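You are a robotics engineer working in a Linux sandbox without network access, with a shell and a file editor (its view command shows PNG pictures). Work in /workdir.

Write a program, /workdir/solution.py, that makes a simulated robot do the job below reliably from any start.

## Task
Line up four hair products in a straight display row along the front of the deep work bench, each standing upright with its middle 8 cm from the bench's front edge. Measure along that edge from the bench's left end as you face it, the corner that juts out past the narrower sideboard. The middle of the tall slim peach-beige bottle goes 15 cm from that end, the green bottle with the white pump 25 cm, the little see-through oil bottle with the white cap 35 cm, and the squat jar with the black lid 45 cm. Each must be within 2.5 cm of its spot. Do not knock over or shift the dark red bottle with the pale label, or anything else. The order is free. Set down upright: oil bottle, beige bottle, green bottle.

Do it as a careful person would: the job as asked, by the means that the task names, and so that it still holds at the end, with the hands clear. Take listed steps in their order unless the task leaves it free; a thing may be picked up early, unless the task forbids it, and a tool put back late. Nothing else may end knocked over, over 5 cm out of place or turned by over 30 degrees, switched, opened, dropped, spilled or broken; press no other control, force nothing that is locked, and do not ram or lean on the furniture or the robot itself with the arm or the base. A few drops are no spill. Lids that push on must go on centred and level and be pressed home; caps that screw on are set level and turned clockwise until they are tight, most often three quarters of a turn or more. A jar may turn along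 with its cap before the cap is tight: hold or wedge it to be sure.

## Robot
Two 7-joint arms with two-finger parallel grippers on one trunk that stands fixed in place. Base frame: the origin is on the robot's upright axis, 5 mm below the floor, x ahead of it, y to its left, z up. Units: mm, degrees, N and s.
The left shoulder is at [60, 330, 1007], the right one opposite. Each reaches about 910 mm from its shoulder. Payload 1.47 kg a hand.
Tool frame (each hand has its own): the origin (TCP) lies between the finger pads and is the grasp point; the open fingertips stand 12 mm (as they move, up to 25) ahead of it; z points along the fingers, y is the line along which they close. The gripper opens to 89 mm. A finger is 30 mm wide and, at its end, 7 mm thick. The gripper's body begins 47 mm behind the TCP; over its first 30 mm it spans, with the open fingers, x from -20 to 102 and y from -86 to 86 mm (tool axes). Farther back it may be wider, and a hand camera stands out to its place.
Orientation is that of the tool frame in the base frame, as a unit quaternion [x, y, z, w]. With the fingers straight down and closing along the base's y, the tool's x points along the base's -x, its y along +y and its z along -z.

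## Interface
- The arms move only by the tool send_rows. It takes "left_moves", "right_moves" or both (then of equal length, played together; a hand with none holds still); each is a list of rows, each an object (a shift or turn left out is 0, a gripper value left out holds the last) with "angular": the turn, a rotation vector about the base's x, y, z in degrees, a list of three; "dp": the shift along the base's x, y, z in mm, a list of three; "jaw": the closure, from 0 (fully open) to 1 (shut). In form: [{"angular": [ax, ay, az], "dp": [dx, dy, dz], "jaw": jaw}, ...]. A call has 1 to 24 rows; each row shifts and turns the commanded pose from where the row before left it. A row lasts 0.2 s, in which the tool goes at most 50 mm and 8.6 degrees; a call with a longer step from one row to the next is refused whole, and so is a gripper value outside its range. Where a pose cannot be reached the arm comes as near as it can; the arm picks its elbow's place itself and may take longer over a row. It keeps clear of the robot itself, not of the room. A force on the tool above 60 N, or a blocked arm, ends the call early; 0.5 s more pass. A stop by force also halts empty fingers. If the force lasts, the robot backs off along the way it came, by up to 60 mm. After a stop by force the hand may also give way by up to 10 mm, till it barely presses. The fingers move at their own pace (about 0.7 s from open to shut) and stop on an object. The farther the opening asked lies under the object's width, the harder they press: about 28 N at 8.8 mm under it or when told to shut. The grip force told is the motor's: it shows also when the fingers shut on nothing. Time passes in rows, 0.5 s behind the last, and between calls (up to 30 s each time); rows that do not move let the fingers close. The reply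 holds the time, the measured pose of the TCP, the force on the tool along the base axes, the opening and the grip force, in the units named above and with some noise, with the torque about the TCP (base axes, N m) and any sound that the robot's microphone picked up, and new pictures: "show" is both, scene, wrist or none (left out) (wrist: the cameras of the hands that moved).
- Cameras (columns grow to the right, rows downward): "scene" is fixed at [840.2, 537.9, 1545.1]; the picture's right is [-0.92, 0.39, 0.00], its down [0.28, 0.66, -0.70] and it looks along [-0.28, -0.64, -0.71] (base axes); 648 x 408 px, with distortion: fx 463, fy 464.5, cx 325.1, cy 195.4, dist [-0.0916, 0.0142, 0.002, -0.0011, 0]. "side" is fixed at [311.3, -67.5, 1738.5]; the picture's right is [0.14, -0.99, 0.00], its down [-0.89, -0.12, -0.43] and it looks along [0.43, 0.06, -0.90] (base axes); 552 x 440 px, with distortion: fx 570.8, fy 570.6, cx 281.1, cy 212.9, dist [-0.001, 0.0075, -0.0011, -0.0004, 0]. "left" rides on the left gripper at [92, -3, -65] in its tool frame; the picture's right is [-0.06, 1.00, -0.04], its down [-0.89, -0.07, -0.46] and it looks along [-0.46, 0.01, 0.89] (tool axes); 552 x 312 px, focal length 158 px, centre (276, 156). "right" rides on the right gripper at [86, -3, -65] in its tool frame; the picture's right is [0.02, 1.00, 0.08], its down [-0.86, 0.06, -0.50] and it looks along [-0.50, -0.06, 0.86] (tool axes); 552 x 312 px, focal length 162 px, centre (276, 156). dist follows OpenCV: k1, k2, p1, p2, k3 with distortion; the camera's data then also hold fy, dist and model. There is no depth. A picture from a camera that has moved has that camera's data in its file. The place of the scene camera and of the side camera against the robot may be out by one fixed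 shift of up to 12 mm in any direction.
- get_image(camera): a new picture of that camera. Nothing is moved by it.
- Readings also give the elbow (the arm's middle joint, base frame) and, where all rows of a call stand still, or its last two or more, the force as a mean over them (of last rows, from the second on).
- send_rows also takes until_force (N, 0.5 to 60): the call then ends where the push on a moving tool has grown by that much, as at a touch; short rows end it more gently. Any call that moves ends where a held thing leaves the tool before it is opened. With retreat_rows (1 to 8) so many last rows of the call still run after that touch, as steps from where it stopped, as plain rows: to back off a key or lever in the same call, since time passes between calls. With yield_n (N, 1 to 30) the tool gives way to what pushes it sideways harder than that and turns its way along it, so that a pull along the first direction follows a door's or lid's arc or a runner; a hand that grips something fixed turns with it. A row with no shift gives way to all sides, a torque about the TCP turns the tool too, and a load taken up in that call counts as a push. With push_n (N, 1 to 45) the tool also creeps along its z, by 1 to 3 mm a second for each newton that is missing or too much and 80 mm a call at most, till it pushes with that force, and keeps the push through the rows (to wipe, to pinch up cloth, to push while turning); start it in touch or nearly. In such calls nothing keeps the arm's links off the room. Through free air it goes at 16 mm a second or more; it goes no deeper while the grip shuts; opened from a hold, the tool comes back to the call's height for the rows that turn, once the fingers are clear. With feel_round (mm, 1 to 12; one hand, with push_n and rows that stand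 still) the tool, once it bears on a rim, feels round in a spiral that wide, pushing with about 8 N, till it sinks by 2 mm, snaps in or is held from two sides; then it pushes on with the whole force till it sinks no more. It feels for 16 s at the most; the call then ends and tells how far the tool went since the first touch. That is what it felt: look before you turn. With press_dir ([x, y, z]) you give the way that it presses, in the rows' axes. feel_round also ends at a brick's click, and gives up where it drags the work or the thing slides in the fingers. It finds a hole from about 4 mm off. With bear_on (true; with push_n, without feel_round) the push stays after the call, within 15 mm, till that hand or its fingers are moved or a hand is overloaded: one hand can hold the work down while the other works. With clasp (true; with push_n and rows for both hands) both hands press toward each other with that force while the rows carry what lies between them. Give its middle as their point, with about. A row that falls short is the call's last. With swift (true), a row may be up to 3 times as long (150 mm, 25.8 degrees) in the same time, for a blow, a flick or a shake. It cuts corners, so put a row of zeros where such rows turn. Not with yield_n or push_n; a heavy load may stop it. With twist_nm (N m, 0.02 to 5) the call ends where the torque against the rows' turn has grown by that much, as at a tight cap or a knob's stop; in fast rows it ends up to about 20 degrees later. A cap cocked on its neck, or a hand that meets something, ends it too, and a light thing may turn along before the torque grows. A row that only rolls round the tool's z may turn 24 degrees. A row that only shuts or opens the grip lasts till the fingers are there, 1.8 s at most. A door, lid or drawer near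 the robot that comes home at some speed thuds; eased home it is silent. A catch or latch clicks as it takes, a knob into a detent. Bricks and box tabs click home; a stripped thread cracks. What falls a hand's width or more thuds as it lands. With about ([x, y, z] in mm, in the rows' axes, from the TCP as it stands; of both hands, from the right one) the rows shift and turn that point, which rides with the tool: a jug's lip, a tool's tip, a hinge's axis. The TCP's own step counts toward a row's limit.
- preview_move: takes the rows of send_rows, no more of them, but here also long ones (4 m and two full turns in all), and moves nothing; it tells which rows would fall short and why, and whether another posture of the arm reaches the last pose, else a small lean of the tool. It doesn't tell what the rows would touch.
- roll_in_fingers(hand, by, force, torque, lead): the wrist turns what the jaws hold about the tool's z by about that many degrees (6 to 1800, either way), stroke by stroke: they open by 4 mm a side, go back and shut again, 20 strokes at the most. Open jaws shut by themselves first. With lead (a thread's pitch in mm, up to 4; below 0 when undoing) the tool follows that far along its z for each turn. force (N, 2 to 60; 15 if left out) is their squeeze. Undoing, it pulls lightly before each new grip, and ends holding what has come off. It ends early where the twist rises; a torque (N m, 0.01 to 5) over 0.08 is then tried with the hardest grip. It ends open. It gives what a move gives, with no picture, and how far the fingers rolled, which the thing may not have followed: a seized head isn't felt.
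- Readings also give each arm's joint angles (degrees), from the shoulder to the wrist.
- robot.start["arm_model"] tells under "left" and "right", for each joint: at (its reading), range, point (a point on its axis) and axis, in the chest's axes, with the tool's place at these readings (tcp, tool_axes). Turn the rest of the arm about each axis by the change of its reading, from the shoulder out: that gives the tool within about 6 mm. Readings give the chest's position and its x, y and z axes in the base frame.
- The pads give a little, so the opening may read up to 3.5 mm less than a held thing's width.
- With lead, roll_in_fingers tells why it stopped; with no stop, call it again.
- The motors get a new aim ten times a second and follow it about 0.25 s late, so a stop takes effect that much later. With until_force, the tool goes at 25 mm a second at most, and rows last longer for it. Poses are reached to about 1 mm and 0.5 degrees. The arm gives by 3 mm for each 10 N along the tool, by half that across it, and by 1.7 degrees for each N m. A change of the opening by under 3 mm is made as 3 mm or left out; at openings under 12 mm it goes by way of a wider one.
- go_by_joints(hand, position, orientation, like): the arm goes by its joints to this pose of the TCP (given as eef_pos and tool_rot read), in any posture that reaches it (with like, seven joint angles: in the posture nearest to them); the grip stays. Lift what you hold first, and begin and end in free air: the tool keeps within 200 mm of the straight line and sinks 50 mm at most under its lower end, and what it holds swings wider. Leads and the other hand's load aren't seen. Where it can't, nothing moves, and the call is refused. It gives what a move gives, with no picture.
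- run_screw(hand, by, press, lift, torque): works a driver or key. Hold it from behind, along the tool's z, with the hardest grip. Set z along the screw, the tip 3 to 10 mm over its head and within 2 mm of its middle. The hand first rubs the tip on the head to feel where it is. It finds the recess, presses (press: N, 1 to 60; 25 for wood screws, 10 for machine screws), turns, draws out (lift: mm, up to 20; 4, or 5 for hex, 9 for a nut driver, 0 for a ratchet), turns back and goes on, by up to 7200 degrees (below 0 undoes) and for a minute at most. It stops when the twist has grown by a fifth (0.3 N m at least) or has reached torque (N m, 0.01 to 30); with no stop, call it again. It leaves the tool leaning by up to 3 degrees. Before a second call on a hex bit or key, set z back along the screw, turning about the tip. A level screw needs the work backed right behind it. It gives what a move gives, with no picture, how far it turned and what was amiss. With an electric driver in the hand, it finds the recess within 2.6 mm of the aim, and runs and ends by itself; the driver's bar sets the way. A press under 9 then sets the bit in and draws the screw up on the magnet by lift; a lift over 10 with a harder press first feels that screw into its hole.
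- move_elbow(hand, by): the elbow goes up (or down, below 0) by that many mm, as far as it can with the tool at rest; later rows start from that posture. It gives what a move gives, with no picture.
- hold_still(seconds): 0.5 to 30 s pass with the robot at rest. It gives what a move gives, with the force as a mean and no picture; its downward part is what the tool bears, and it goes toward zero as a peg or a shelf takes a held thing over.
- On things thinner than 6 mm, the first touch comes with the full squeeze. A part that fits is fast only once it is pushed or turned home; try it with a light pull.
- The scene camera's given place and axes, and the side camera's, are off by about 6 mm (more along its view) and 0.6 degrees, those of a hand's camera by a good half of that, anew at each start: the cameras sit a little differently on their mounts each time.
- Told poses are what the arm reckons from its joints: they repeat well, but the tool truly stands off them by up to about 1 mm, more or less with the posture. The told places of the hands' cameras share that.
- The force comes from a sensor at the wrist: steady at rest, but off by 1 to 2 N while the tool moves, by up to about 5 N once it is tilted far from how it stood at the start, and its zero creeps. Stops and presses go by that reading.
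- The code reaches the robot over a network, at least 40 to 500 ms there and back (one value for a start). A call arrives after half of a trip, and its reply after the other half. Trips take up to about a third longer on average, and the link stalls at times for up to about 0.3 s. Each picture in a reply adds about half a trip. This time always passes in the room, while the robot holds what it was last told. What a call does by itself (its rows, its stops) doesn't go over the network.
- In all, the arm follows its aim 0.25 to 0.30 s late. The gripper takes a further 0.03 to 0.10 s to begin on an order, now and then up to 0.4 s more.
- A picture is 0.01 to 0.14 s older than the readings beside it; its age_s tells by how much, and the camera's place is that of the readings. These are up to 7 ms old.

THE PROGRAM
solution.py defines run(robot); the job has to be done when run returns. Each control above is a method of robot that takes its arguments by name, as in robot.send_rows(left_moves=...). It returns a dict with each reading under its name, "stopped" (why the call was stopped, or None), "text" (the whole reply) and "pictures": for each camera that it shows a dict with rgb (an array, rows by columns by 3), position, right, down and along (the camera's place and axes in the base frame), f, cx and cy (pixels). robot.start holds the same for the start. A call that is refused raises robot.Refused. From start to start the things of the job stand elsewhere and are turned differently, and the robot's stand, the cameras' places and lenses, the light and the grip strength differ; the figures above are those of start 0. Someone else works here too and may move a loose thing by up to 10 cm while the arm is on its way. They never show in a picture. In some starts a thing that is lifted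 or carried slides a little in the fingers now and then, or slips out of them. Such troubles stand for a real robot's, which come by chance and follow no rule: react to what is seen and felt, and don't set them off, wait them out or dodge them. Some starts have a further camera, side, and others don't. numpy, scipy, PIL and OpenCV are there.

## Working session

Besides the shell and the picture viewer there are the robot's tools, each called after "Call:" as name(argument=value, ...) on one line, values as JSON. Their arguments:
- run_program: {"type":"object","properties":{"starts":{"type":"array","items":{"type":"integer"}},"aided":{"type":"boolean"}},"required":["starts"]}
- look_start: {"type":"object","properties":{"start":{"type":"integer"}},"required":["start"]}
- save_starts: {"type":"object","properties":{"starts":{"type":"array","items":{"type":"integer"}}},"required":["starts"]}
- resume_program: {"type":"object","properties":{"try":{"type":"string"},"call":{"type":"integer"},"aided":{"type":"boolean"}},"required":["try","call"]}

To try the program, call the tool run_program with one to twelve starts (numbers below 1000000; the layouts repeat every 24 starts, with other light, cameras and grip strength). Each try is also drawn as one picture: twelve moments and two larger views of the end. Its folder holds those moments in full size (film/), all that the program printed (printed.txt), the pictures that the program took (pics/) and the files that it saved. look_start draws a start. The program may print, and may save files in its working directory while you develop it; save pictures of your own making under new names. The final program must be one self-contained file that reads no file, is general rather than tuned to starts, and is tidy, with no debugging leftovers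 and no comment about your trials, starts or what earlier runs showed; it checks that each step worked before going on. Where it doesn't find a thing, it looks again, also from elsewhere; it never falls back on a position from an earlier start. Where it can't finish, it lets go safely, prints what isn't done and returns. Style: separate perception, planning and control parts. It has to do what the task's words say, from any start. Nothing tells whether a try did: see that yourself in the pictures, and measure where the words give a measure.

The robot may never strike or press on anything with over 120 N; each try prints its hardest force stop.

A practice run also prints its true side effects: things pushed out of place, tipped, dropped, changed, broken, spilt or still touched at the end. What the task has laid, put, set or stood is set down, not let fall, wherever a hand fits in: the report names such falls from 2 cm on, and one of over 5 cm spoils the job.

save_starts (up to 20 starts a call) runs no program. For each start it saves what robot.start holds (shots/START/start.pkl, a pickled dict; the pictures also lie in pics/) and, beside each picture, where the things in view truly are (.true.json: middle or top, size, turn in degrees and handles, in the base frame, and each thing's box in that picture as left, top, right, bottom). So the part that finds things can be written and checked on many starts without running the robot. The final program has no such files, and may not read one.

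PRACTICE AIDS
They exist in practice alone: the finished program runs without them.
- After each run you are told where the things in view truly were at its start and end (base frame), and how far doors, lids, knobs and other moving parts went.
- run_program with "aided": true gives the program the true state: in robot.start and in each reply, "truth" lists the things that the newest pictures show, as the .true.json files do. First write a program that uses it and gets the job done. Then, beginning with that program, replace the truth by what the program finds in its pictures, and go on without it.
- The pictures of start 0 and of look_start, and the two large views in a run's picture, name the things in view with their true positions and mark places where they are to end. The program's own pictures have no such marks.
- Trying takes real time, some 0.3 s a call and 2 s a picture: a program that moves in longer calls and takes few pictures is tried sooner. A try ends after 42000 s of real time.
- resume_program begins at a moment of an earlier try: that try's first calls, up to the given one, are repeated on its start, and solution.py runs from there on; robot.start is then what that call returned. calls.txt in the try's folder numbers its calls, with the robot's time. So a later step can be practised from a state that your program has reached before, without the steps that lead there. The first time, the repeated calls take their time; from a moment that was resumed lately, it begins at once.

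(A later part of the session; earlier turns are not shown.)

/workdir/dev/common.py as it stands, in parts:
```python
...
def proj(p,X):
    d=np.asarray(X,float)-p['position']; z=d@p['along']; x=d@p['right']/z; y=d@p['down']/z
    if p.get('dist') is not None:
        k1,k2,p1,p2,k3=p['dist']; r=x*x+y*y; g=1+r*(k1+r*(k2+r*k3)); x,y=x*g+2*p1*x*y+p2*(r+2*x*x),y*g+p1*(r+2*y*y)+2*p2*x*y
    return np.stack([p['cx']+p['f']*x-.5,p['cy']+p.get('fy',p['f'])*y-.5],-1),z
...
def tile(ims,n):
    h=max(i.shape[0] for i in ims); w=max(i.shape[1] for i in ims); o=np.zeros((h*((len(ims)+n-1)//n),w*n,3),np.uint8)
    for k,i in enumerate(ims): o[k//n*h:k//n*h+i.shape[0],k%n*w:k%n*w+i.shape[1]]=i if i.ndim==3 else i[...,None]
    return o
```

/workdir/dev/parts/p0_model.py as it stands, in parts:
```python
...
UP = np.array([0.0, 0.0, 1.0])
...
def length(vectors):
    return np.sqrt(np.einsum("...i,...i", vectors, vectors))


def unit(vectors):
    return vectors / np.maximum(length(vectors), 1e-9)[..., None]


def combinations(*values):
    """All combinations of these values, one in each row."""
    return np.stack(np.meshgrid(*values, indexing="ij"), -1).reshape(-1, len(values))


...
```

```bash
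cd /workdir/dev; cat > parts/p1a_view.py <<'E'
# ================================================================================== perception

def blurred(image, sigma):
    return cv2.GaussianBlur(image, (0, 0), sigma)


def edge_map(image, sigma):
    """For each pixel, how clear an edge is (0 to 1) times cos and sin of twice its normal's angle."""
    smooth = blurred(image, sigma)
    across, down = (cv2.Scharr(smooth, cv2.CV_32F, *way) for way in ((1, 0), (0, 1)))
    xx, yy, xy = (across * across).sum(-1), (down * down).sum(-1), (across * down).sum(-1)
    nearby = 1.7 * blurred(xx + yy, 2.0 * sigma + 0.5) + 4.0 * np.median(xx + yy) + 1e-6
    return np.dstack([xx - yy, 2.0 * xy]) / nearby[..., None]


class View:
    """One picture, freed of distortion, with its camera. `covered` marks pixels that show the hand."""

    def __init__(self, picture):
        self.eye = np.array(picture["position"], float)
        self.axes = np.array([picture["right"], picture["down"], picture["along"]], float)
        self.focal = np.array([picture["f"], picture.get("fy") or picture["f"]], float)
        self.centre = np.array([picture["cx"], picture["cy"]], float) - 0.5
        self.rgb = np.ascontiguousarray(picture["rgb"], np.float32) / 255.0
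        if picture.get("dist") is not None:
            lens = np.vstack([np.c_[np.diag(self.focal), self.centre], UP])
            self.rgb = cv2.undistort(self.rgb, lens, np.array(picture["dist"], float))
        self.clear = np.ones(self.rgb.shape[:2], np.float32)

    @cached_property
    def rays(self):
        """The direction in which each pixel looks."""
        rows, columns = np.indices(self.clear.shape)
        plane = (np.dstack([columns, rows]) - self.centre) / self.focal
        return unit(np.dstack([plane, np.ones_like(self.clear)]) @ self.axes).astype(np.float32)

    def mask_balls(self, centres, radii):
        for offset, radius in zip(centres - self.eye, radii):
            if offset @ self.axes[2] > 0.0 and length(offset) > 1.5 * radius:
                self.clear[self.rays @ offset.astype(np.float32) > np.sqrt(offset @ offset - radius ** 2)] = 0.0

    def pixels(self, points):
        local = (points - self.eye) @ self.axes.T
        pixels = self.centre + self.focal * local[..., :2] / np.maximum(local[..., 2:], 1.0)
        return np.where(local[..., 2:] > 1.0, np.clip(pixels, -9.0, 9999.0), -9.0).astype(np.float32)

    def sample(self, image, points):
        """The image's values where these points appear; 0 outside the picture."""
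        pixels = self.pixels(points).reshape(-1, 2)
        padded = np.pad(pixels, ((0, -len(pixels) % 512), (0, 0))).reshape(-1, 512, 2)
        values = cv2.remap(image, padded, None, cv2.INTER_LINEAR)
        return values.reshape(-1, *image.shape[2:])[:len(pixels)].reshape(points.shape[:-1] + image.shape[2:])

    @cached_property
    def edges(self):
        """A sharp and a broad edge map, each with the mask of clear pixels as third layer."""
        opponents = np.array([[0.33, 0.33, 0.33], [1.3, -1.3, 0.0], [0.5, 0.5, -1.0]], np.float32)
        image = np.sqrt(self.rgb + 0.02) @ opponents.T
        return [np.dstack([edge_map(image, sigma), self.clear]) * self.clear[..., None] for sigma in (0.8, 1.6)]

    def edge_evidence(self, points, normals, broad=False):
        """How well edges lie at these points across these normals (-1 to 1), and whether they are in view."""
        found = self.sample(self.edges[broad], points)
        x, y = normals @ self.axes[0], normals @ self.axes[1]
        return ((x * x - y * y) * found[..., 0] + 2.0 * x * y * found[..., 1]) / (x * x + y * y + 1e-12), found[..., 2]

    def line_evidence(self, points, directions, broad=False):
        return self.edge_evidence(points, np.cross(points - self.eye, directions), broad)


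def best_near(rate, start, spans, rounds=4):
    """Maximises rate(rows of values) on shrinking grids about start; returns the values and their rating."""
    best, offsets = np.array(start, float), combinations(*(np.linspace(-span, span, 7) for span in spans))
    for shrink in 0.45 ** np.arange(rounds):
        ratings = rate(best + shrink * offsets)
        best = best + shrink * offsets[ratings.argmax()]
    return best, ratings.max()


PAD_EDGES = np.array([[(-10, 44.4, 12), (10, 44.4, 12)], [(-15, 44.4, -20), (-15, 44.4, 7)],
                      [(15, 56.0, -24), (15, 56.0, -2)], [(14, 46.0, 11), (14, 49.0, 11)]])


def mount_error(shots):
    """How far a hand camera sits from its told place (tool axes), by where the open fingers appear in
    these (view, TCP, tool axes)."""
    ends = np.concatenate([PAD_EDGES, PAD_EDGES * [1, -1, 1]])
    points, ways = np.linspace(ends[:, 0], ends[:, 1], 6), ends[:, 1] - ends[:, 0]

    def rate(errors, broad=False):
        return np.mean([view.line_evidence(tcp + (points - errors[:, None, None]) @ axes, ways @ axes, broad)[0]
                        for view, tcp, axes in shots], (0, 2, 3))

    errors = combinations(*[np.arange(-10.0, 10.5, 1.0)] * 3)
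    return best_near(rate, errors[rate(errors, broad=True).argmax()], [1.5] * 3, 2)


E
cat > data.py <<'E'
from common import *
N={'leave-in milk bottle':'BEIGE','argan serum bottle':'GREEN','hair oil bottle':'OIL','pomade jar':'JAR','colour rinse bottle':'RED','patterned tin':'TIN'}
def runs(*pre): return sorted(d for p in pre for d in glob.glob(f'/workdir/runs/{p}*') if os.path.exists(d+'/log.pkl'))
def load(d): return pickle.load(open(d+'/log.pkl','rb'))
def tool(r,h): return np.array(r[h+'_eef_pos']),Rot.from_quat(r[h+'_tool_rot']).as_matrix().T
E
cat parts/p0_model.py parts/p1a_view.py > lib.py
cat > t_cal.py <<'E'
from data import *
from lib import *
import time
E=[];ims=[]
for d in runs('009','010'):
    P,C=load(d); o=d[-8:]
    for h in('left','right'):
        sh=[(View(p),*tool(r,h)) for tag,c,r,p,T in P if c==h and tag in('start','rest','survey')]
        e,s=mount_error(sh); e2,s2=mount_error(sh[:2]); E.append(e); o+=f' | {e} {s:.2f} d2 {e2-e}'
        if len(ims)<6:
            im=np.mean([v.rgb for v,_,_ in sh],0)[...,::-1]; im=cv2.resize((np.clip(im*2.5,0,1)**.8*255).astype(np.uint8),None,fx=4,fy=4,interpolation=cv2.INTER_CUBIC)
            v,t,A=sh[0]
            for sg in(-1,1):
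                for a,b in PAD_EDGES:
                    for q in np.linspace(a,b,4): cv2.circle(im,tuple(np.round((v.pixels(t+(q*[1,sg,1]-e)@A)+.5)*4-.5).astype(int).tolist()),1,(0,0,255),-1)
            x,y=(v.pixels(t+np.array([0,-50,-5])@A)*4).astype(int); ims.append(im[y-170:y+170,x-150:x+150])
    print(o)
print(np.mean(E,0),np.std(E,0)); cv2.imwrite('g.png',tile(ims,6))
E
time python3 t_cal.py
```

```text
start107 | [0.5 1.  6.5] 0.47 d2 [0. 0. 0.] | [-0.2 -2.   3.2] 0.64 d2 [ 0.2 -0.3 -0.5]
_start96 | [1.  4.  1.5] 0.76 d2 [0. 0. 0.] | [-4.2 -5.5  3.2] 0.78 d2 [-0.1  0.   0. ]
_start97 | [-2.7  0.   6.5] 0.70 d2 [ 0.2 -0.2 -0.2] | [ 0.8 -1.8  5. ] 0.69 d2 [-0.3 -0.2 -0.2]
start100 | [ 0.   3.5 -3.2] 0.76 d2 [ 0.  -0.5 -0. ] | [-0.7 -2.5  2.2] 0.70 d2 [ 0.2  0.  -0.5]
start101 | [ 3.8 -3.3 -4. ] 0.63 d2 [-0.3 -0.2  0.3] | [-2.2  1.   1. ] 0.74 d2 [-0.  0.  0.]
start102 | [ 0.9 -1.2  5. ] 0.66 d2 [ 0.1 -0.  -0. ] | [-2.2  0.   0.7] 0.72 d2 [ 0.  -0.2  0. ]
start103 | [-1.5 -1.8  2.8] 0.67 d2 [-0.1  0.   0. ] | [ 0.2 -0.8 -1.7] 0.70 d2 [-0.2  0.   0.2]
start104 | [-2.5 -2.5  5.5] 0.63 d2 [0.  0.3 0. ] | [ 1.8 -2.8  4.5] 0.71 d2 [-0.   0.   0.3]
start105 | [-4.  -3.8  2. ] 0.61 d2 [-0.5 -0.2  0. ] | [-3.3 -4.3  9.5] 0.66 d2 [-0.2 -0.2  0.2]
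start106 | [ 1.2 -2.   4. ] 0.60 d2 [ 0.3  0.  -0.5] | [-6.2 -2.8  3. ] 0.63 d2 [-0.5  0.3  0.2]
start108 | [-1.5  4.7  4. ] 0.46 d2 [0. 0. 0.] | [-0.5  0.5  0.3] 0.70 d2 [-0.2  0.   0.2]
start109 | [-1.5 -0.3  7.2] 0.57 d2 [0. 0. 0.] | [-4.5  2.5  7.8] 0.78 d2 [-0.3 -0.2  0.2]
_start98 | [-1.5 -4.3  1.2] 0.51 d2 [-0.5 -0.2 -0.2] | [-0.5 -2.2  4. ] 0.62 d2 [-0.3 -0.3 -0.2]
_start99 | [ 2.  -1.8  5.2] 0.58 d2 [-0.3 -0.2 -0.4] | [-3.2 -1.  -0.6] 0.83 d2 [ 0.2 -0.2 -0.4]
[-1.1 -1.   3.1] [2.2 2.5 3.2]
real	0m13.337s
user	0m12.822s
sys	0m0.737s
```

View /workdir/dev/g.png

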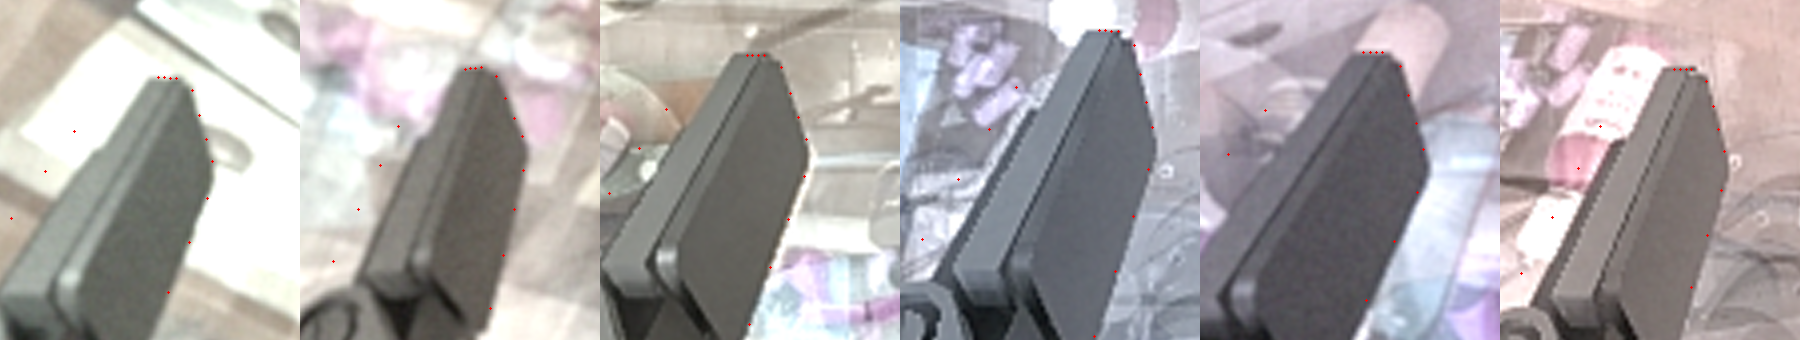

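```bash
cd /workdir/dev/parts; wc -l *; cat p0_model.py p1a_view.py
```

```text
   67 aided_job.py
  193 p0_model.py
   97 p1a_view.py
  242 p2_planning.py
   86 p3_control.py
  685 total
"""Line up four hair products along the front edge of the work bench.

Model:      what the products, the bench and the hands are like.
Perception: finds the bench and the things on it by fitting their outlines and colours to pictures.
Planning:   chooses the order, the hand, the grip and a low route between the other things.
Control:    turns poses into rows for the arms.
Job:        look, plan, move one thing, check; again until the row stands.

Lengths are in mm and angles in degrees, in the base frame. A pose is [x, y, z, heading, pitch]:
the TCP, the way the fingers point seen from above, and how far they point below the horizontal.
The fingers always close along a level line, with the hand's camera on top.
"""
import itertools
from dataclasses import dataclass, field, replace
from functools import cache, cached_property
from typing import NamedTuple

import cv2
import numpy as np
from scipy import ndimage, optimize, sparse
from scipy.sparse.csgraph import dijkstra
from scipy.spatial.transform import Rotation

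# ======================================================================================= model

UP = np.array([0.0, 0.0, 1.0])
SHOULDERS = {"left": np.array([60.0, 330.0, 1007.0]), "right": np.array([60.0, -330.0, 1007.0])}
REST = {"left": np.array([400.0, 330.0, 1270.0, -25.0, 42.0]),
        "right": np.array([400.0, -330.0, 1270.0, -10.0, 48.0])}
FULL_GAP = 88.8
CAMERA_MOUNT = np.array([88.0, 0.0, -67.0])
ROW_DEPTH = 80.0


class Trouble(Exception):
    """A step did not work out."""


class Grip(NamedTuple):
    pitch: float
    height: float  # of the TCP over the thing's foot
    ahead: float   # how far the thing's axis stands in front of the TCP


@dataclass(frozen=True)
class Kind:
    """A round thing. Its profile lists (height, radius, colours up to the next height)."""
    name: str
    profile: tuple
    bulk: tuple          # (bottom, top, radius) of cylinders that enclose it
    spot: float = None   # its place in the row, from the bench's left end
    grips: tuple = ()
    steepest: float = 90.0  # the steepest way for the fingers to come and go

    @property
    def radius(self):
        return max(radius for _, radius, _ in self.profile)

    @property
    def height(self):
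        return self.profile[-1][0]


BEIGE = Kind("beige bottle",
             ((0, 21.5, "peach"), (128, 21.5, "peach"), (143, 10, "peach copper"),
              (148, 12.5, "copper peach"), (184, 12.5, "copper peach")),
             ((0, 138, 21.5), (138, 184, 12.5)), 150.0,
             (Grip(20, 104, 3), Grip(30, 106, 4), Grip(40, 108, 6), Grip(50, 112, 9)))
GREEN = Kind("green bottle",
             ((0, 29.5, "amber black"), (14, 29.5, "teal amber"), (137, 29.5, ""),
              (160, 15, "white"), (182, 15, ""), (186, 7, ""), (196, 11, "white"), (208, 11, "white")),
             ((0, 150, 29.5), (150, 186, 17), (186, 210, 42)), 250.0,
             (Grip(10, 116, 3), Grip(20, 122, 4), Grip(30, 126, 5)), 30.0)
OIL = Kind("oil bottle",
           ((0, 18, "glass"), (56, 18, "glass"), (75, 10, ""), (81, 12, "white"), (100, 12, "white")),
           ((0, 70, 18), (70, 100, 12)), 350.0,
           (Grip(30, 46, 3), Grip(40, 48, 5), Grip(50, 55, 6), Grip(62, 61, 3), Grip(75, 61, 0),
            Grip(88, 61, 0)))
JAR = Kind("jar",
           ((0, 38, "black white"), (42, 38, ""), (48, 34, ""), (49, 35, "black"), (64, 35, "black slate")),
           ((0, 64, 38),), 450.0,
           (Grip(35, 38, 5), Grip(45, 38, 4), Grip(58, 37, 3), Grip(72, 36, 1), Grip(88, 36, 0)))
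RED = Kind("dark red bottle",
           ((0, 24, "crimson"), (15, 24, "crimson white"), (96, 24, "crimson"), (121, 12, ""),
            (129, 14, "white"), (152, 14, "white")),
           ((0, 115, 24), (115, 152, 14)))
TIN = Kind("patterned tin", ((0, 56, "white slate"), (141, 56, "white slate")), ((0, 148, 59),))
HEAD = Kind("practice head", ((0, 92, "black"), (10, 92, "black")),
            ((0, 25, 95), (25, 150, 20), (145, 450, 105)))
PRODUCTS = (BEIGE, GREEN, OIL, JAR)


def level(heading):
    """Level unit vectors that point along these headings."""
    angle = np.radians(heading)
    return np.stack([np.cos(angle), np.sin(angle), np.zeros_like(angle)], -1)


def heading_of(vector):
    return np.degrees(np.arctan2(vector[..., 1], vector[..., 0]))


def wrapped(angle):
    return (angle + 180.0) % 360.0 - 180.0


def length(vectors):
    return np.sqrt(np.einsum("...i,...i", vectors, vectors))


def unit(vectors):
    return vectors / np.maximum(length(vectors), 1e-9)[..., None]


def combinations(*values):
    """All combinations of these values, one in each row."""
    return np.stack(np.meshgrid(*values, indexing="ij"), -1).reshape(-1, len(values))


@dataclass(frozen=True, eq=False)
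class Bench:
    corner: np.ndarray  # the left end of the top's front edge
    heading: float      # the way one looks when facing the bench

    @cached_property
    def axes(self):
        """Rows: along the front edge to the right, inward, up."""
        return np.array([level(self.heading - 90.0), level(self.heading), UP])

    def to_base(self, points):
        return self.corner + np.asarray(points, float) @ self.axes

    def from_base(self, points):
        return (points - self.corner) @ self.axes.T

    def spot(self, kind):
        return self.to_base([kind.spot, ROW_DEPTH, 0.0])


@dataclass(frozen=True, eq=False)
class Thing:
    kind: Kind
    foot: np.ndarray  # the middle of its bottom
    scale: float = 1.0
    axis: np.ndarray = field(default_factory=UP.copy)

    @property
    def width(self):
        return 2.0 * self.kind.radius * self.scale

    def distance(self, points):
        """How far these points are from the thing; below 0 inside it."""
        offset = points - self.foot.astype(points.dtype)
        along = offset @ self.axis.astype(points.dtype)
        across = np.sqrt(np.maximum(np.einsum("...i,...i", offset, offset) - along ** 2, 0.0))
        nearest = np.inf
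        for bottom, top, radius in (self.scale * np.array(self.kind.bulk)).tolist():
            side, end = across - radius, np.maximum(bottom - along, along - top)
            outside = np.sqrt(np.maximum(side, 0.0) ** 2 + np.maximum(end, 0.0) ** 2)
            nearest = np.minimum(nearest, outside + np.minimum(np.maximum(side, end), 0.0))
        return nearest


def tool_axes(poses):
    """The tool's x, y and z in the base frame, as rows."""
    forward, pitch = level(poses[..., 3]), np.radians(poses[..., 4:5])
    x = np.sin(pitch) * forward + np.cos(pitch) * UP
    z = np.cos(pitch) * forward - np.sin(pitch) * UP
    return np.stack([x, np.cross(z, x), z], -2)


def rod(start, end, radius):
    """Balls (x, y, z, radius) strung from start to end."""
    count = int(np.ceil(length(np.subtract(end, start)) / (1.3 * radius))) + 1
    return np.c_[np.linspace(start, end, count), np.full(count, radius)]


def hand_shape(gap):
    """Balls in the tool frame that cover the fingers, the gripper, its camera and the wrist."""
    tip, pad = np.interp(gap, [0, 36, 58, 76, 89], [25, 24, 21, 17, 12]), gap / 2.0
    rods = [rod((0, 0, -72), (0, 0, -100), 28), rod((0, 0, -135), (0, 0, -240), 44),
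            rod((-38, 0, -100), (-38, 0, -112), 27), rod((50, 0, -118), (85, 0, -97), 13),
            rod((96, 0, -77), (96, 0, -77), 24)]
    for side in (-1, 1):
        rods += [rod((x, side * (pad + 5.5), tip - 6), (x, side * (pad + 6), tip - 36), 8) for x in (-9, 9)]
        rods += [rod((0, side * (pad + 7), tip - 50), (0, side * (pad + 32), tip - 75), 16),
                 rod((0, side * (pad + 24), tip - 88), (0, side * 45, -90), 14),
                 rod((0, side * 29, -73), (0, side * 18, -150), 32)]
    swing = np.radians(np.linspace(-90, 90, 7))
    rods.append(np.c_[-85 * np.cos(swing), 85 * np.sin(swing), np.full(7, -247), np.full(7, 55)])
    return np.vstack(rods)


# ================================================================================== perception

def blurred(image, sigma):
    return cv2.GaussianBlur(image, (0, 0), sigma)


def edge_map(image, sigma):
    """For each pixel, how clear an edge is (0 to 1) times cos and sin of twice its normal's angle."""
    smooth = blurred(image, sigma)
    across, down = (cv2.Scharr(smooth, cv2.CV_32F, *way) for way in ((1, 0), (0, 1)))
    xx, yy, xy = (across * across).sum(-1), (down * down).sum(-1), (across * down).sum(-1)
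    nearby = 1.7 * blurred(xx + yy, 2.0 * sigma + 0.5) + 4.0 * np.median(xx + yy) + 1e-6
    return np.dstack([xx - yy, 2.0 * xy]) / nearby[..., None]


class View:
    """One picture, freed of distortion, with its camera. `covered` marks pixels that show the hand."""

    def __init__(self, picture):
        self.eye = np.array(picture["position"], float)
        self.axes = np.array([picture["right"], picture["down"], picture["along"]], float)
        self.focal = np.array([picture["f"], picture.get("fy") or picture["f"]], float)
        self.centre = np.array([picture["cx"], picture["cy"]], float) - 0.5
        self.rgb = np.ascontiguousarray(picture["rgb"], np.float32) / 255.0
        if picture.get("dist") is not None:
            lens = np.vstack([np.c_[np.diag(self.focal), self.centre], UP])
            self.rgb = cv2.undistort(self.rgb, lens, np.array(picture["dist"], float))
        self.clear = np.ones(self.rgb.shape[:2], np.float32)

    @cached_property
    def rays(self):
        """The direction in which each pixel looks."""
        rows, columns = np.indices(self.clear.shape)
        plane = (np.dstack([columns, rows]) - self.centre) / self.focal
        return unit(np.dstack([plane, np.ones_like(self.clear)]) @ self.axes).astype(np.float32)

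    def mask_balls(self, centres, radii):
        for offset, radius in zip(centres - self.eye, radii):
            if offset @ self.axes[2] > 0.0 and length(offset) > 1.5 * radius:
                self.clear[self.rays @ offset.astype(np.float32) > np.sqrt(offset @ offset - radius ** 2)] = 0.0

    def pixels(self, points):
        local = (points - self.eye) @ self.axes.T
        pixels = self.centre + self.focal * local[..., :2] / np.maximum(local[..., 2:], 1.0)
        return np.where(local[..., 2:] > 1.0, np.clip(pixels, -9.0, 9999.0), -9.0).astype(np.float32)

    def sample(self, image, points):
        """The image's values where these points appear; 0 outside the picture."""
        pixels = self.pixels(points).reshape(-1, 2)
        padded = np.pad(pixels, ((0, -len(pixels) % 512), (0, 0))).reshape(-1, 512, 2)
        values = cv2.remap(image, padded, None, cv2.INTER_LINEAR)
        return values.reshape(-1, *image.shape[2:])[:len(pixels)].reshape(points.shape[:-1] + image.shape[2:])

    @cached_property
    def edges(self):
        """A sharp and a broad edge map, each with the mask of clear pixels as third layer."""
        opponents = np.array([[0.33, 0.33, 0.33], [1.3, -1.3, 0.0], [0.5, 0.5, -1.0]], np.float32)
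        image = np.sqrt(self.rgb + 0.02) @ opponents.T
        return [np.dstack([edge_map(image, sigma), self.clear]) * self.clear[..., None] for sigma in (0.8, 1.6)]

    def edge_evidence(self, points, normals, broad=False):
        """How well edges lie at these points across these normals (-1 to 1), and whether they are in view."""
        found = self.sample(self.edges[broad], points)
        x, y = normals @ self.axes[0], normals @ self.axes[1]
        return ((x * x - y * y) * found[..., 0] + 2.0 * x * y * found[..., 1]) / (x * x + y * y + 1e-12), found[..., 2]

    def line_evidence(self, points, directions, broad=False):
        return self.edge_evidence(points, np.cross(points - self.eye, directions), broad)


def best_near(rate, start, spans, rounds=4):
    """Maximises rate(rows of values) on shrinking grids about start; returns the values and their rating."""
    best, offsets = np.array(start, float), combinations(*(np.linspace(-span, span, 7) for span in spans))
    for shrink in 0.45 ** np.arange(rounds):
        ratings = rate(best + shrink * offsets)
        best = best + shrink * offsets[ratings.argmax()]
    return best, ratings.max()


PAD_EDGES = np.array([[(-10, 44.4, 12), (10, 44.4, 12)], [(-15, 44.4, -20), (-15, 44.4, 7)],
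                      [(15, 56.0, -24), (15, 56.0, -2)], [(14, 46.0, 11), (14, 49.0, 11)]])


def mount_error(shots):
    """How far a hand camera sits from its told place (tool axes), by where the open fingers appear in
    these (view, TCP, tool axes)."""
    ends = np.concatenate([PAD_EDGES, PAD_EDGES * [1, -1, 1]])
    points, ways = np.linspace(ends[:, 0], ends[:, 1], 6), ends[:, 1] - ends[:, 0]

    def rate(errors, broad=False):
        return np.mean([view.line_evidence(tcp + (points - errors[:, None, None]) @ axes, ways @ axes, broad)[0]
                        for view, tcp, axes in shots], (0, 2, 3))

    errors = combinations(*[np.arange(-10.0, 10.5, 1.0)] * 3)
    return best_near(rate, errors[rate(errors, broad=True).argmax()], [1.5] * 3, 2)
```

```bash
cd /workdir/dev/parts; cat p2_planning.py p3_control.py
```

```text
# ==================================================================================== planning

STAND_OFF = 70.0  # the hand's last stop before a thing, and its first one after it
CARRY_LIFTS = np.array([15.0, 45.0, 90.0, 160.0, 230.0])
LEAST_ROOM = 3.0
PICK_PLAY, RELEASE_PLAY = 26.0, 16.0  # how much wider than the thing the fingers open
SPOT_SHIFTS = np.array([[0, 0, 0], [-9, 0, 0], [9, 0, 0], [0, -9, 0], [0, 9, 0]], float)


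class Move(NamedTuple):
    cost: float
    thing: Thing
    hand: str
    grip: Grip
    way_in: np.ndarray   # poses: overhead, stand-off, at the thing
    route: np.ndarray    # poses with the thing lifted
    way_out: np.ndarray  # poses: at the spot, stand-off, overhead


def travel_height(bench, pitch):
    """The height of the TCP at which the whole hand and wrist are above the bottles."""
    return bench.corner[2] + np.interp(pitch, [0.0, 28.0], [390.0, 275.0])


def gap_around(thing, play):
    return min(thing.width + play, FULL_GAP)


def ball_centres(poses, balls):
    return (poses[..., None, :3] + balls[:, :3] @ tool_axes(poses)).astype(np.float32)


def room_around(poses, balls, obstacles):
    """The least distance between the balls and the obstacles at each pose."""
    centres = ball_centres(poses, balls)
    return np.min([(obstacle.distance(centres) - balls[:, 3]).min(-1) for obstacle in obstacles], 0)


def crowding_cost(room):
    return np.where(room < LEAST_ROOM, np.inf, (np.maximum(28.0 - room, 0.0) / 9.0) ** 3)


def strain_cost(hand, poses):
    """How awkward these poses are for the arm; infinite where they are out of its reach."""
    pointing = tool_axes(poses)[..., 2, :]
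    wrist = poses[..., :3] - 247.0 * pointing - SHOULDERS[hand]
    stretch = np.hypot((wrist * pointing).sum(-1), length(np.cross(wrist, pointing)) - 76.0)
    bend = np.abs(wrapped(poses[..., 3] - heading_of(wrist)))
    cost = ((np.maximum(stretch - 570.0, 0.0) / 40.0) ** 2 + (np.maximum(240.0 - stretch, 0.0) / 50.0) ** 2
            + (bend / 50.0) ** 2)
    return np.where((stretch < 638.0) & (length(wrist[..., :2]) > 180.0) & (bend < 100.0), cost, np.inf)


def holding_poses(feet, headings, grips, scale):
    """The poses that hold a thing of this scale standing at these feet."""
    pitch, height, ahead = np.moveaxis(np.asarray(grips, float), -1, 0)
    tcp = feet + (scale * height)[..., None] * UP - ahead[..., None] * level(headings)
    return np.concatenate([tcp, np.stack(np.broadcast_arrays(headings, pitch), -1)], -1)


def load_shape(thing, grip):
    """Balls in the tool frame that cover a thing held with this grip."""
    pose = holding_poses(np.zeros(3), np.array(0.0), grip, thing.scale)
    balls = np.vstack([rod((bottom + 8) * UP, max(top - radius / 2, bottom + 8) * UP, radius + 2)
                       for bottom, top, radius in thing.scale * np.array(thing.kind.bulk)])
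    return np.c_[(balls[:, :3] - pose[:3]) @ tool_axes(pose).T, balls[:, 3]]


class Access:
    """All the ways for an open hand between travel height and a thing at one place."""

    def __init__(self, bench, thing, foot, play, shifts=SPOT_SHIFTS[:1]):
        grips = np.array(thing.kind.grips, float)
        self.grip, shift, turn, steep = combinations(
            range(len(grips)), range(len(shifts)), range(-90, 91, 10), (0, 1)).T
        hold = holding_poses(foot + shifts[shift] @ bench.axes, bench.heading + turn,
                             grips[self.grip], thing.scale)
        slope = np.radians(np.where(steep, thing.kind.steepest, hold[:, 4]))[:, None]
        near, overhead = hold.copy(), hold.copy()
        near[:, :3] += STAND_OFF * (np.sin(slope) * UP - np.cos(slope) * level(hold[:, 3]))
        overhead[:, :2] += 1.8 * (near - hold)[:, :2]
        overhead[:, 2] = travel_height(bench, hold[:, 4])
        self.ways = np.stack([overhead, near, hold], 1)
        self.effort = {hand: strain_cost(hand, self.ways).max(1) + 0.3 * steep + length(shifts[shift]) / 4.0
                       for hand in SHOULDERS}
        passed = np.concatenate([np.linspace(hold, near, 4, axis=1),
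                                 np.linspace(near, overhead, 7, axis=1)[:, 1:4]], 1)
        self._balls = hand_shape(gap_around(thing, play)).astype(np.float32)
        self._centres = ball_centres(passed, self._balls)
        self._room = {}

    def costs(self, hand, obstacles):
        for obstacle in obstacles:
            if obstacle not in self._room:
                self._room[obstacle] = (obstacle.distance(self._centres) - self._balls[:, 3]).min((1, 2))
        return self.effort[hand] + crowding_cost(np.min([self._room[each] for each in obstacles], 0))


def cheapest_path(costs, places, start, end):
    """The cost and the cells of the best path through a lattice; costs count per 100 mm."""
    cells = np.arange(costs.size).reshape(costs.shape)
    links = []
    for step in ((1, 0, 0), (0, 1, 0), (0, 0, 1), (0, 1, 1), (0, 1, -1)):
        here = tuple(slice(max(-s, 0), n - max(s, 0)) for s, n in zip(step, costs.shape))
        there = tuple(slice(max(s, 0), n - max(-s, 0)) for s, n in zip(step, costs.shape))
        weight = (costs[here] + costs[there]) * length(places[here] - places[there]) / 200.0
        free = np.isfinite(weight)
        links.append((weight[free], cells[here][free], cells[there][free]))
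    weight, first, second = map(np.concatenate, zip(*links))
    graph = sparse.csr_matrix((weight, (first, second)), (costs.size, costs.size))
    total, before = dijkstra(graph, directed=False, indices=cells[start], return_predecessors=True)
    path = [cells[end]]
    while before[path[-1]] >= 0:
        path.append(before[path[-1]])
    return total[cells[end]], path[::-1]


def plan_route(bench, hand, thing, grip, start, end, obstacles):
    """The cost and the poses of a route for a held thing: over the bench, low and clear."""
    span = max(length(end[:3] - start[:3]), 1.0)
    steps = int(np.ceil(span / 14.0))
    beyond = 14.0 * np.arange(1, 6)
    along = np.r_[-beyond[::-1], np.linspace(0.0, span, steps + 1), span + beyond]
    across = 12.0 * np.arange(-14, 15)
    course = heading_of(end - start)
    ground = start[:3] + along[:, None, None] * level(course) + across[:, None] * level(course + 90.0)
    gone, left = length(ground - start[:3]), length(ground - end[:3])
    turned = start[3:] + (end[3:] - start[3:]) * (gone / np.maximum(gone + left, 1e-6))[..., None]
    inset = bench.from_base(ground)[..., :2].min(-1)
    brink = np.where(inset < 0.0, np.inf, (np.maximum(70.0 - inset, 0.0) / 20.0) ** 2)
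    balls = np.vstack([hand_shape(thing.width), load_shape(thing, grip)]).astype(np.float32)
    poses, costs = [], []
    for lift in CARRY_LIFTS:
        poses.append(np.concatenate([ground + lift * UP, turned], -1))
        costs.append(0.2 + brink + (lift - CARRY_LIFTS[0]) / 8.0 + 0.2 * strain_cost(hand, poses[-1])
                     + crowding_cost(room_around(poses[-1], balls, obstacles)))
        cost, path = cheapest_path(np.array(costs), np.array(poses)[..., :3],
                                   (0, len(beyond), len(across) // 2), (0, len(beyond) + steps, len(across) // 2))
        if np.isfinite(cost):
            route = np.array(poses).reshape(-1, 5)[path]
            route[1:-1] = (route[:-2] + 2.0 * route[1:-1] + route[2:]) / 4.0
            return cost, route
    return np.inf, None


class Planner:
    """Plans for one state of the bench."""

    def __init__(self, bench, things, clutter, can_do):
        self.bench, self.things, self.clutter, self.can_do = bench, things, clutter, can_do
        self.pick_access = cache(lambda thing: Access(bench, thing, thing.foot, PICK_PLAY))
        self.place_access = cache(lambda thing: Access(bench, thing, thing.foot, RELEASE_PLAY, SPOT_SHIFTS))
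        self.options = cache(self._options)
        self.best_move = cache(self._best_move)

    def _options(self, thing, placed, others):
        """For each hand and grip the best ways in and out, as moves without a route; cheapest first."""
        pick, place, obstacles = self.pick_access(thing), self.place_access(placed), [*others, *self.clutter]
        options = []
        for hand in SHOULDERS:
            pick_costs, place_costs = pick.costs(hand, obstacles), place.costs(hand, obstacles)
            for number, grip in enumerate(thing.kind.grips):
                ins, outs = np.flatnonzero(pick.grip == number), np.flatnonzero(place.grip == number)
                turn = pick.ways[ins, 0, 3][:, None] - place.ways[outs, 0, 3]
                costs = pick_costs[ins, None] + place_costs[outs] + (turn / 90.0) ** 2
                way_in, way_out = np.unravel_index(costs.argmin(), costs.shape)
                if np.isfinite(costs.min()):
                    options.append(Move(costs.min(), thing, hand, grip, pick.ways[ins[way_in]], None,
                                        place.ways[outs[way_out], ::-1]))
        return sorted(options, key=lambda move: move.cost)

    def _best_move(self, thing, placed, others, checked=False):
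        best = None
        for move in self.options(thing, placed, others):
            if best and move.cost + 2.0 > best.cost:
                break
            cost, route = plan_route(self.bench, move.hand, thing, move.grip, move.way_in[-1],
                                     move.way_out[0], [*others, *self.clutter])
            move = move._replace(cost=move.cost + cost, route=route)
            if move.cost < (best.cost if best else np.inf) and (not checked or self.can_do(move)):
                best = move
        return best

    def _stages(self, order):
        """For each (thing, thing as placed) of an order, also the things that then stand around."""
        standing = set(self.things)
        for thing, placed in order:
            standing.remove(thing)
            yield thing, placed, frozenset(standing)
            standing.add(placed)

    def _least_cost(self, order):
        options = [self.options(*stage) for stage in self._stages(order)]
        return sum(each[0].cost if each else np.inf for each in options)

    def _first_move(self, orders):
        """The first move of the best of these orders, or None if none can be carried through."""
        rated = []
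        for order in sorted(orders, key=self._least_cost):
            if self._least_cost(order) + len(order) >= min((cost for cost, _ in rated), default=np.inf):
                break
            moves = list(itertools.takewhile(bool, itertools.starmap(self.best_move, self._stages(order))))
            if len(moves) == len(order):
                first = self.best_move(*next(self._stages(order)), checked=True)
                if first:
                    rated.append((first.cost + sum(move.cost for move in moves[1:]), first))
        return min(rated, key=lambda each: each[0])[1] if rated else None

    def _parking_places(self, thing):
        """A few roomy places for a thing that is in the way, off the row."""
        feet = self.bench.to_base(combinations(np.arange(60, 680, 20), np.arange(60, 240, 20), [0]))
        taken = [other for other in self.things if other is not thing] + list(self.clutter)
        taken += [Thing(kind, self.bench.spot(kind)) for kind in PRODUCTS]
        room = np.min([other.distance(feet + 20.0 * UP) for other in taken], 0) - thing.width / 2.0
        merit = np.minimum(room, 70.0) - length(feet - thing.foot) / 20.0
        for _ in range(3):
            foot = feet[merit.argmax()]
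            merit[length(feet - foot) < 90.0] = -np.inf
            yield replace(thing, foot=foot)

    def next_move(self, misplaced):
        """The next move toward the row: straight to a spot if possible, else out of the way."""
        jobs = [(thing, replace(thing, foot=self.bench.spot(thing.kind))) for thing in misplaced]
        detours = (((thing, parked), *order) for thing, placed in jobs for parked in self._parking_places(thing)
                   for order in itertools.permutations([(parked if each is thing else each, there)
                                                        for each, there in jobs]))
        return (self._first_move(itertools.permutations(jobs)) or self._first_move(detours)
                or self._first_move([job] for job in jobs))


def viewing_pose(bench, eye):
    """The hand and the pose that bring a hand camera near this point (bench frame), looking down."""
    eye = bench.to_base(eye)
    hand = min(SHOULDERS, key=lambda each: length(eye - SHOULDERS[each]))
    outward = (eye - SHOULDERS[hand]) * [1.0, 1.0, 0.0]
    reach = np.clip(length(outward), 360.0, 840.0)
    pose = np.r_[eye + unit(outward) * reach - outward, (heading_of(outward) + bench.heading) / 2.0,
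                 np.interp(reach, [400.0, 500.0, 750.0, 840.0], [55.0, 48.0, 48.0, 35.0])]
    pose[:3] -= CAMERA_MOUNT @ tool_axes(pose)
    return hand, pose


# ===================================================================================== control

FAST, STEADY, GENTLE, CREEP = 40.0, 18.0, 5.0, 1.5  # mm in a row
MOST_ROWS = 24


def rows_through(position, turn, poses):
    """One row for each pose, from a tool at this position and turn."""
    rows = []
    for pose in poses:
        aim = Rotation.from_matrix(tool_axes(pose).T)
        rows.append({"dp": (pose[:3] - position).tolist(),
                     "angular": (aim * turn.inv()).as_rotvec(degrees=True).tolist()})
        position, turn = pose[:3], aim
    return rows


def in_steps(start, poses, shift, swing):
    """These poses with others put between them, at most this shift and swing apart."""
    steps = []
    for pose in poses:
        count = max(length((pose - start)[:3]) / shift, length((pose - start)[3:]) / swing, 1.0)
        steps.extend(np.linspace(start, pose, int(np.ceil(count)) + 1)[1:])
        start = pose
    return steps


class Arms:
    """Moves the hands and keeps the newest readings."""

    def __init__(self, robot):
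        self.robot, self.readings = robot, robot.start

    def read(self, hand, name):
        return np.array(self.readings[f"{hand}_{name}"], float)

    def tool(self, hand):
        return self.read(hand, "eef_pos"), Rotation.from_quat(self.read(hand, "tool_rot"))

    def pose(self, hand):
        position, turn = self.tool(hand)
        x, y, z = turn.as_matrix().T
        return np.r_[position, wrapped(heading_of(y) + 90.0), np.degrees(np.arctan2(-z[2], x[2]))]

    def gap(self, hand):
        return float(self.read(hand, "finger_gap"))

    def send(self, hand, rows, **guard):
        """Plays the rows; returns why they were stopped, or None."""
        for first in range(0, len(rows), MOST_ROWS):
            self.readings = self.robot.send_rows(**{f"{hand}_moves": rows[first:first + MOST_ROWS]}, **guard)
            if self.readings["stopped"]:
                break
        return self.readings["stopped"]

    def follow(self, hand, poses, pace, **guard):
        """Goes through the poses on straight lines; returns why it was stopped, or None."""
        steps = in_steps(self.pose(hand), poses, pace, min(7.5, pace / 3.0))
        return self.send(hand, rows_through(*self.tool(hand), steps) + [{}], **guard)

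    def go(self, hand, poses, pace, **guard):
        """Like follow, but the hand has to arrive."""
        stopped = self.follow(hand, poses, pace, **guard)
        miss = self.pose(hand) - poses[-1]
        if stopped or length(miss[:3]) > 5.0 or length(wrapped(miss[3:])) > 3.0:
            raise Trouble(f"the {hand} hand did not arrive ({stopped or 'out of reach'})")

    def can_follow(self, hand, poses):
        steps = in_steps(self.pose(hand), poses, 400.0, 90.0)
        reply = self.robot.preview_move(**{f"{hand}_moves": rows_through(*self.tool(hand), steps)[:MOST_ROWS]})
        return "fall short" not in reply["text"]

    def set_gap(self, hand, gap, steps=1):
        gaps = np.linspace(self.gap(hand), gap, steps + 1)[1:]
        return self.send(hand, [{"jaw": float(np.clip(1.0 - each / FULL_GAP, 0.0, 1.0))} for each in gaps])

    def unfold(self, hand):
        """Raises a hand from its start pose, rolls its camera outward and goes to rest."""
        rise = max(REST[hand][2] - 40.0 - self.read(hand, "eef_pos")[2], 0.0)
        count = int(rise / FAST) + 1
        self.send(hand, [{"dp": [0.0, 0.0, rise / count], "jaw": 0.0}] * count)
        roll = np.mean(self.readings[f"{hand} joints allow a turn about the tool's z of"])
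        self.send(hand, [{"angular": self.tool(hand)[1].apply(UP * roll / 10.0).tolist()}] * 10)
        self.go(hand, [REST[hand]], FAST)
```

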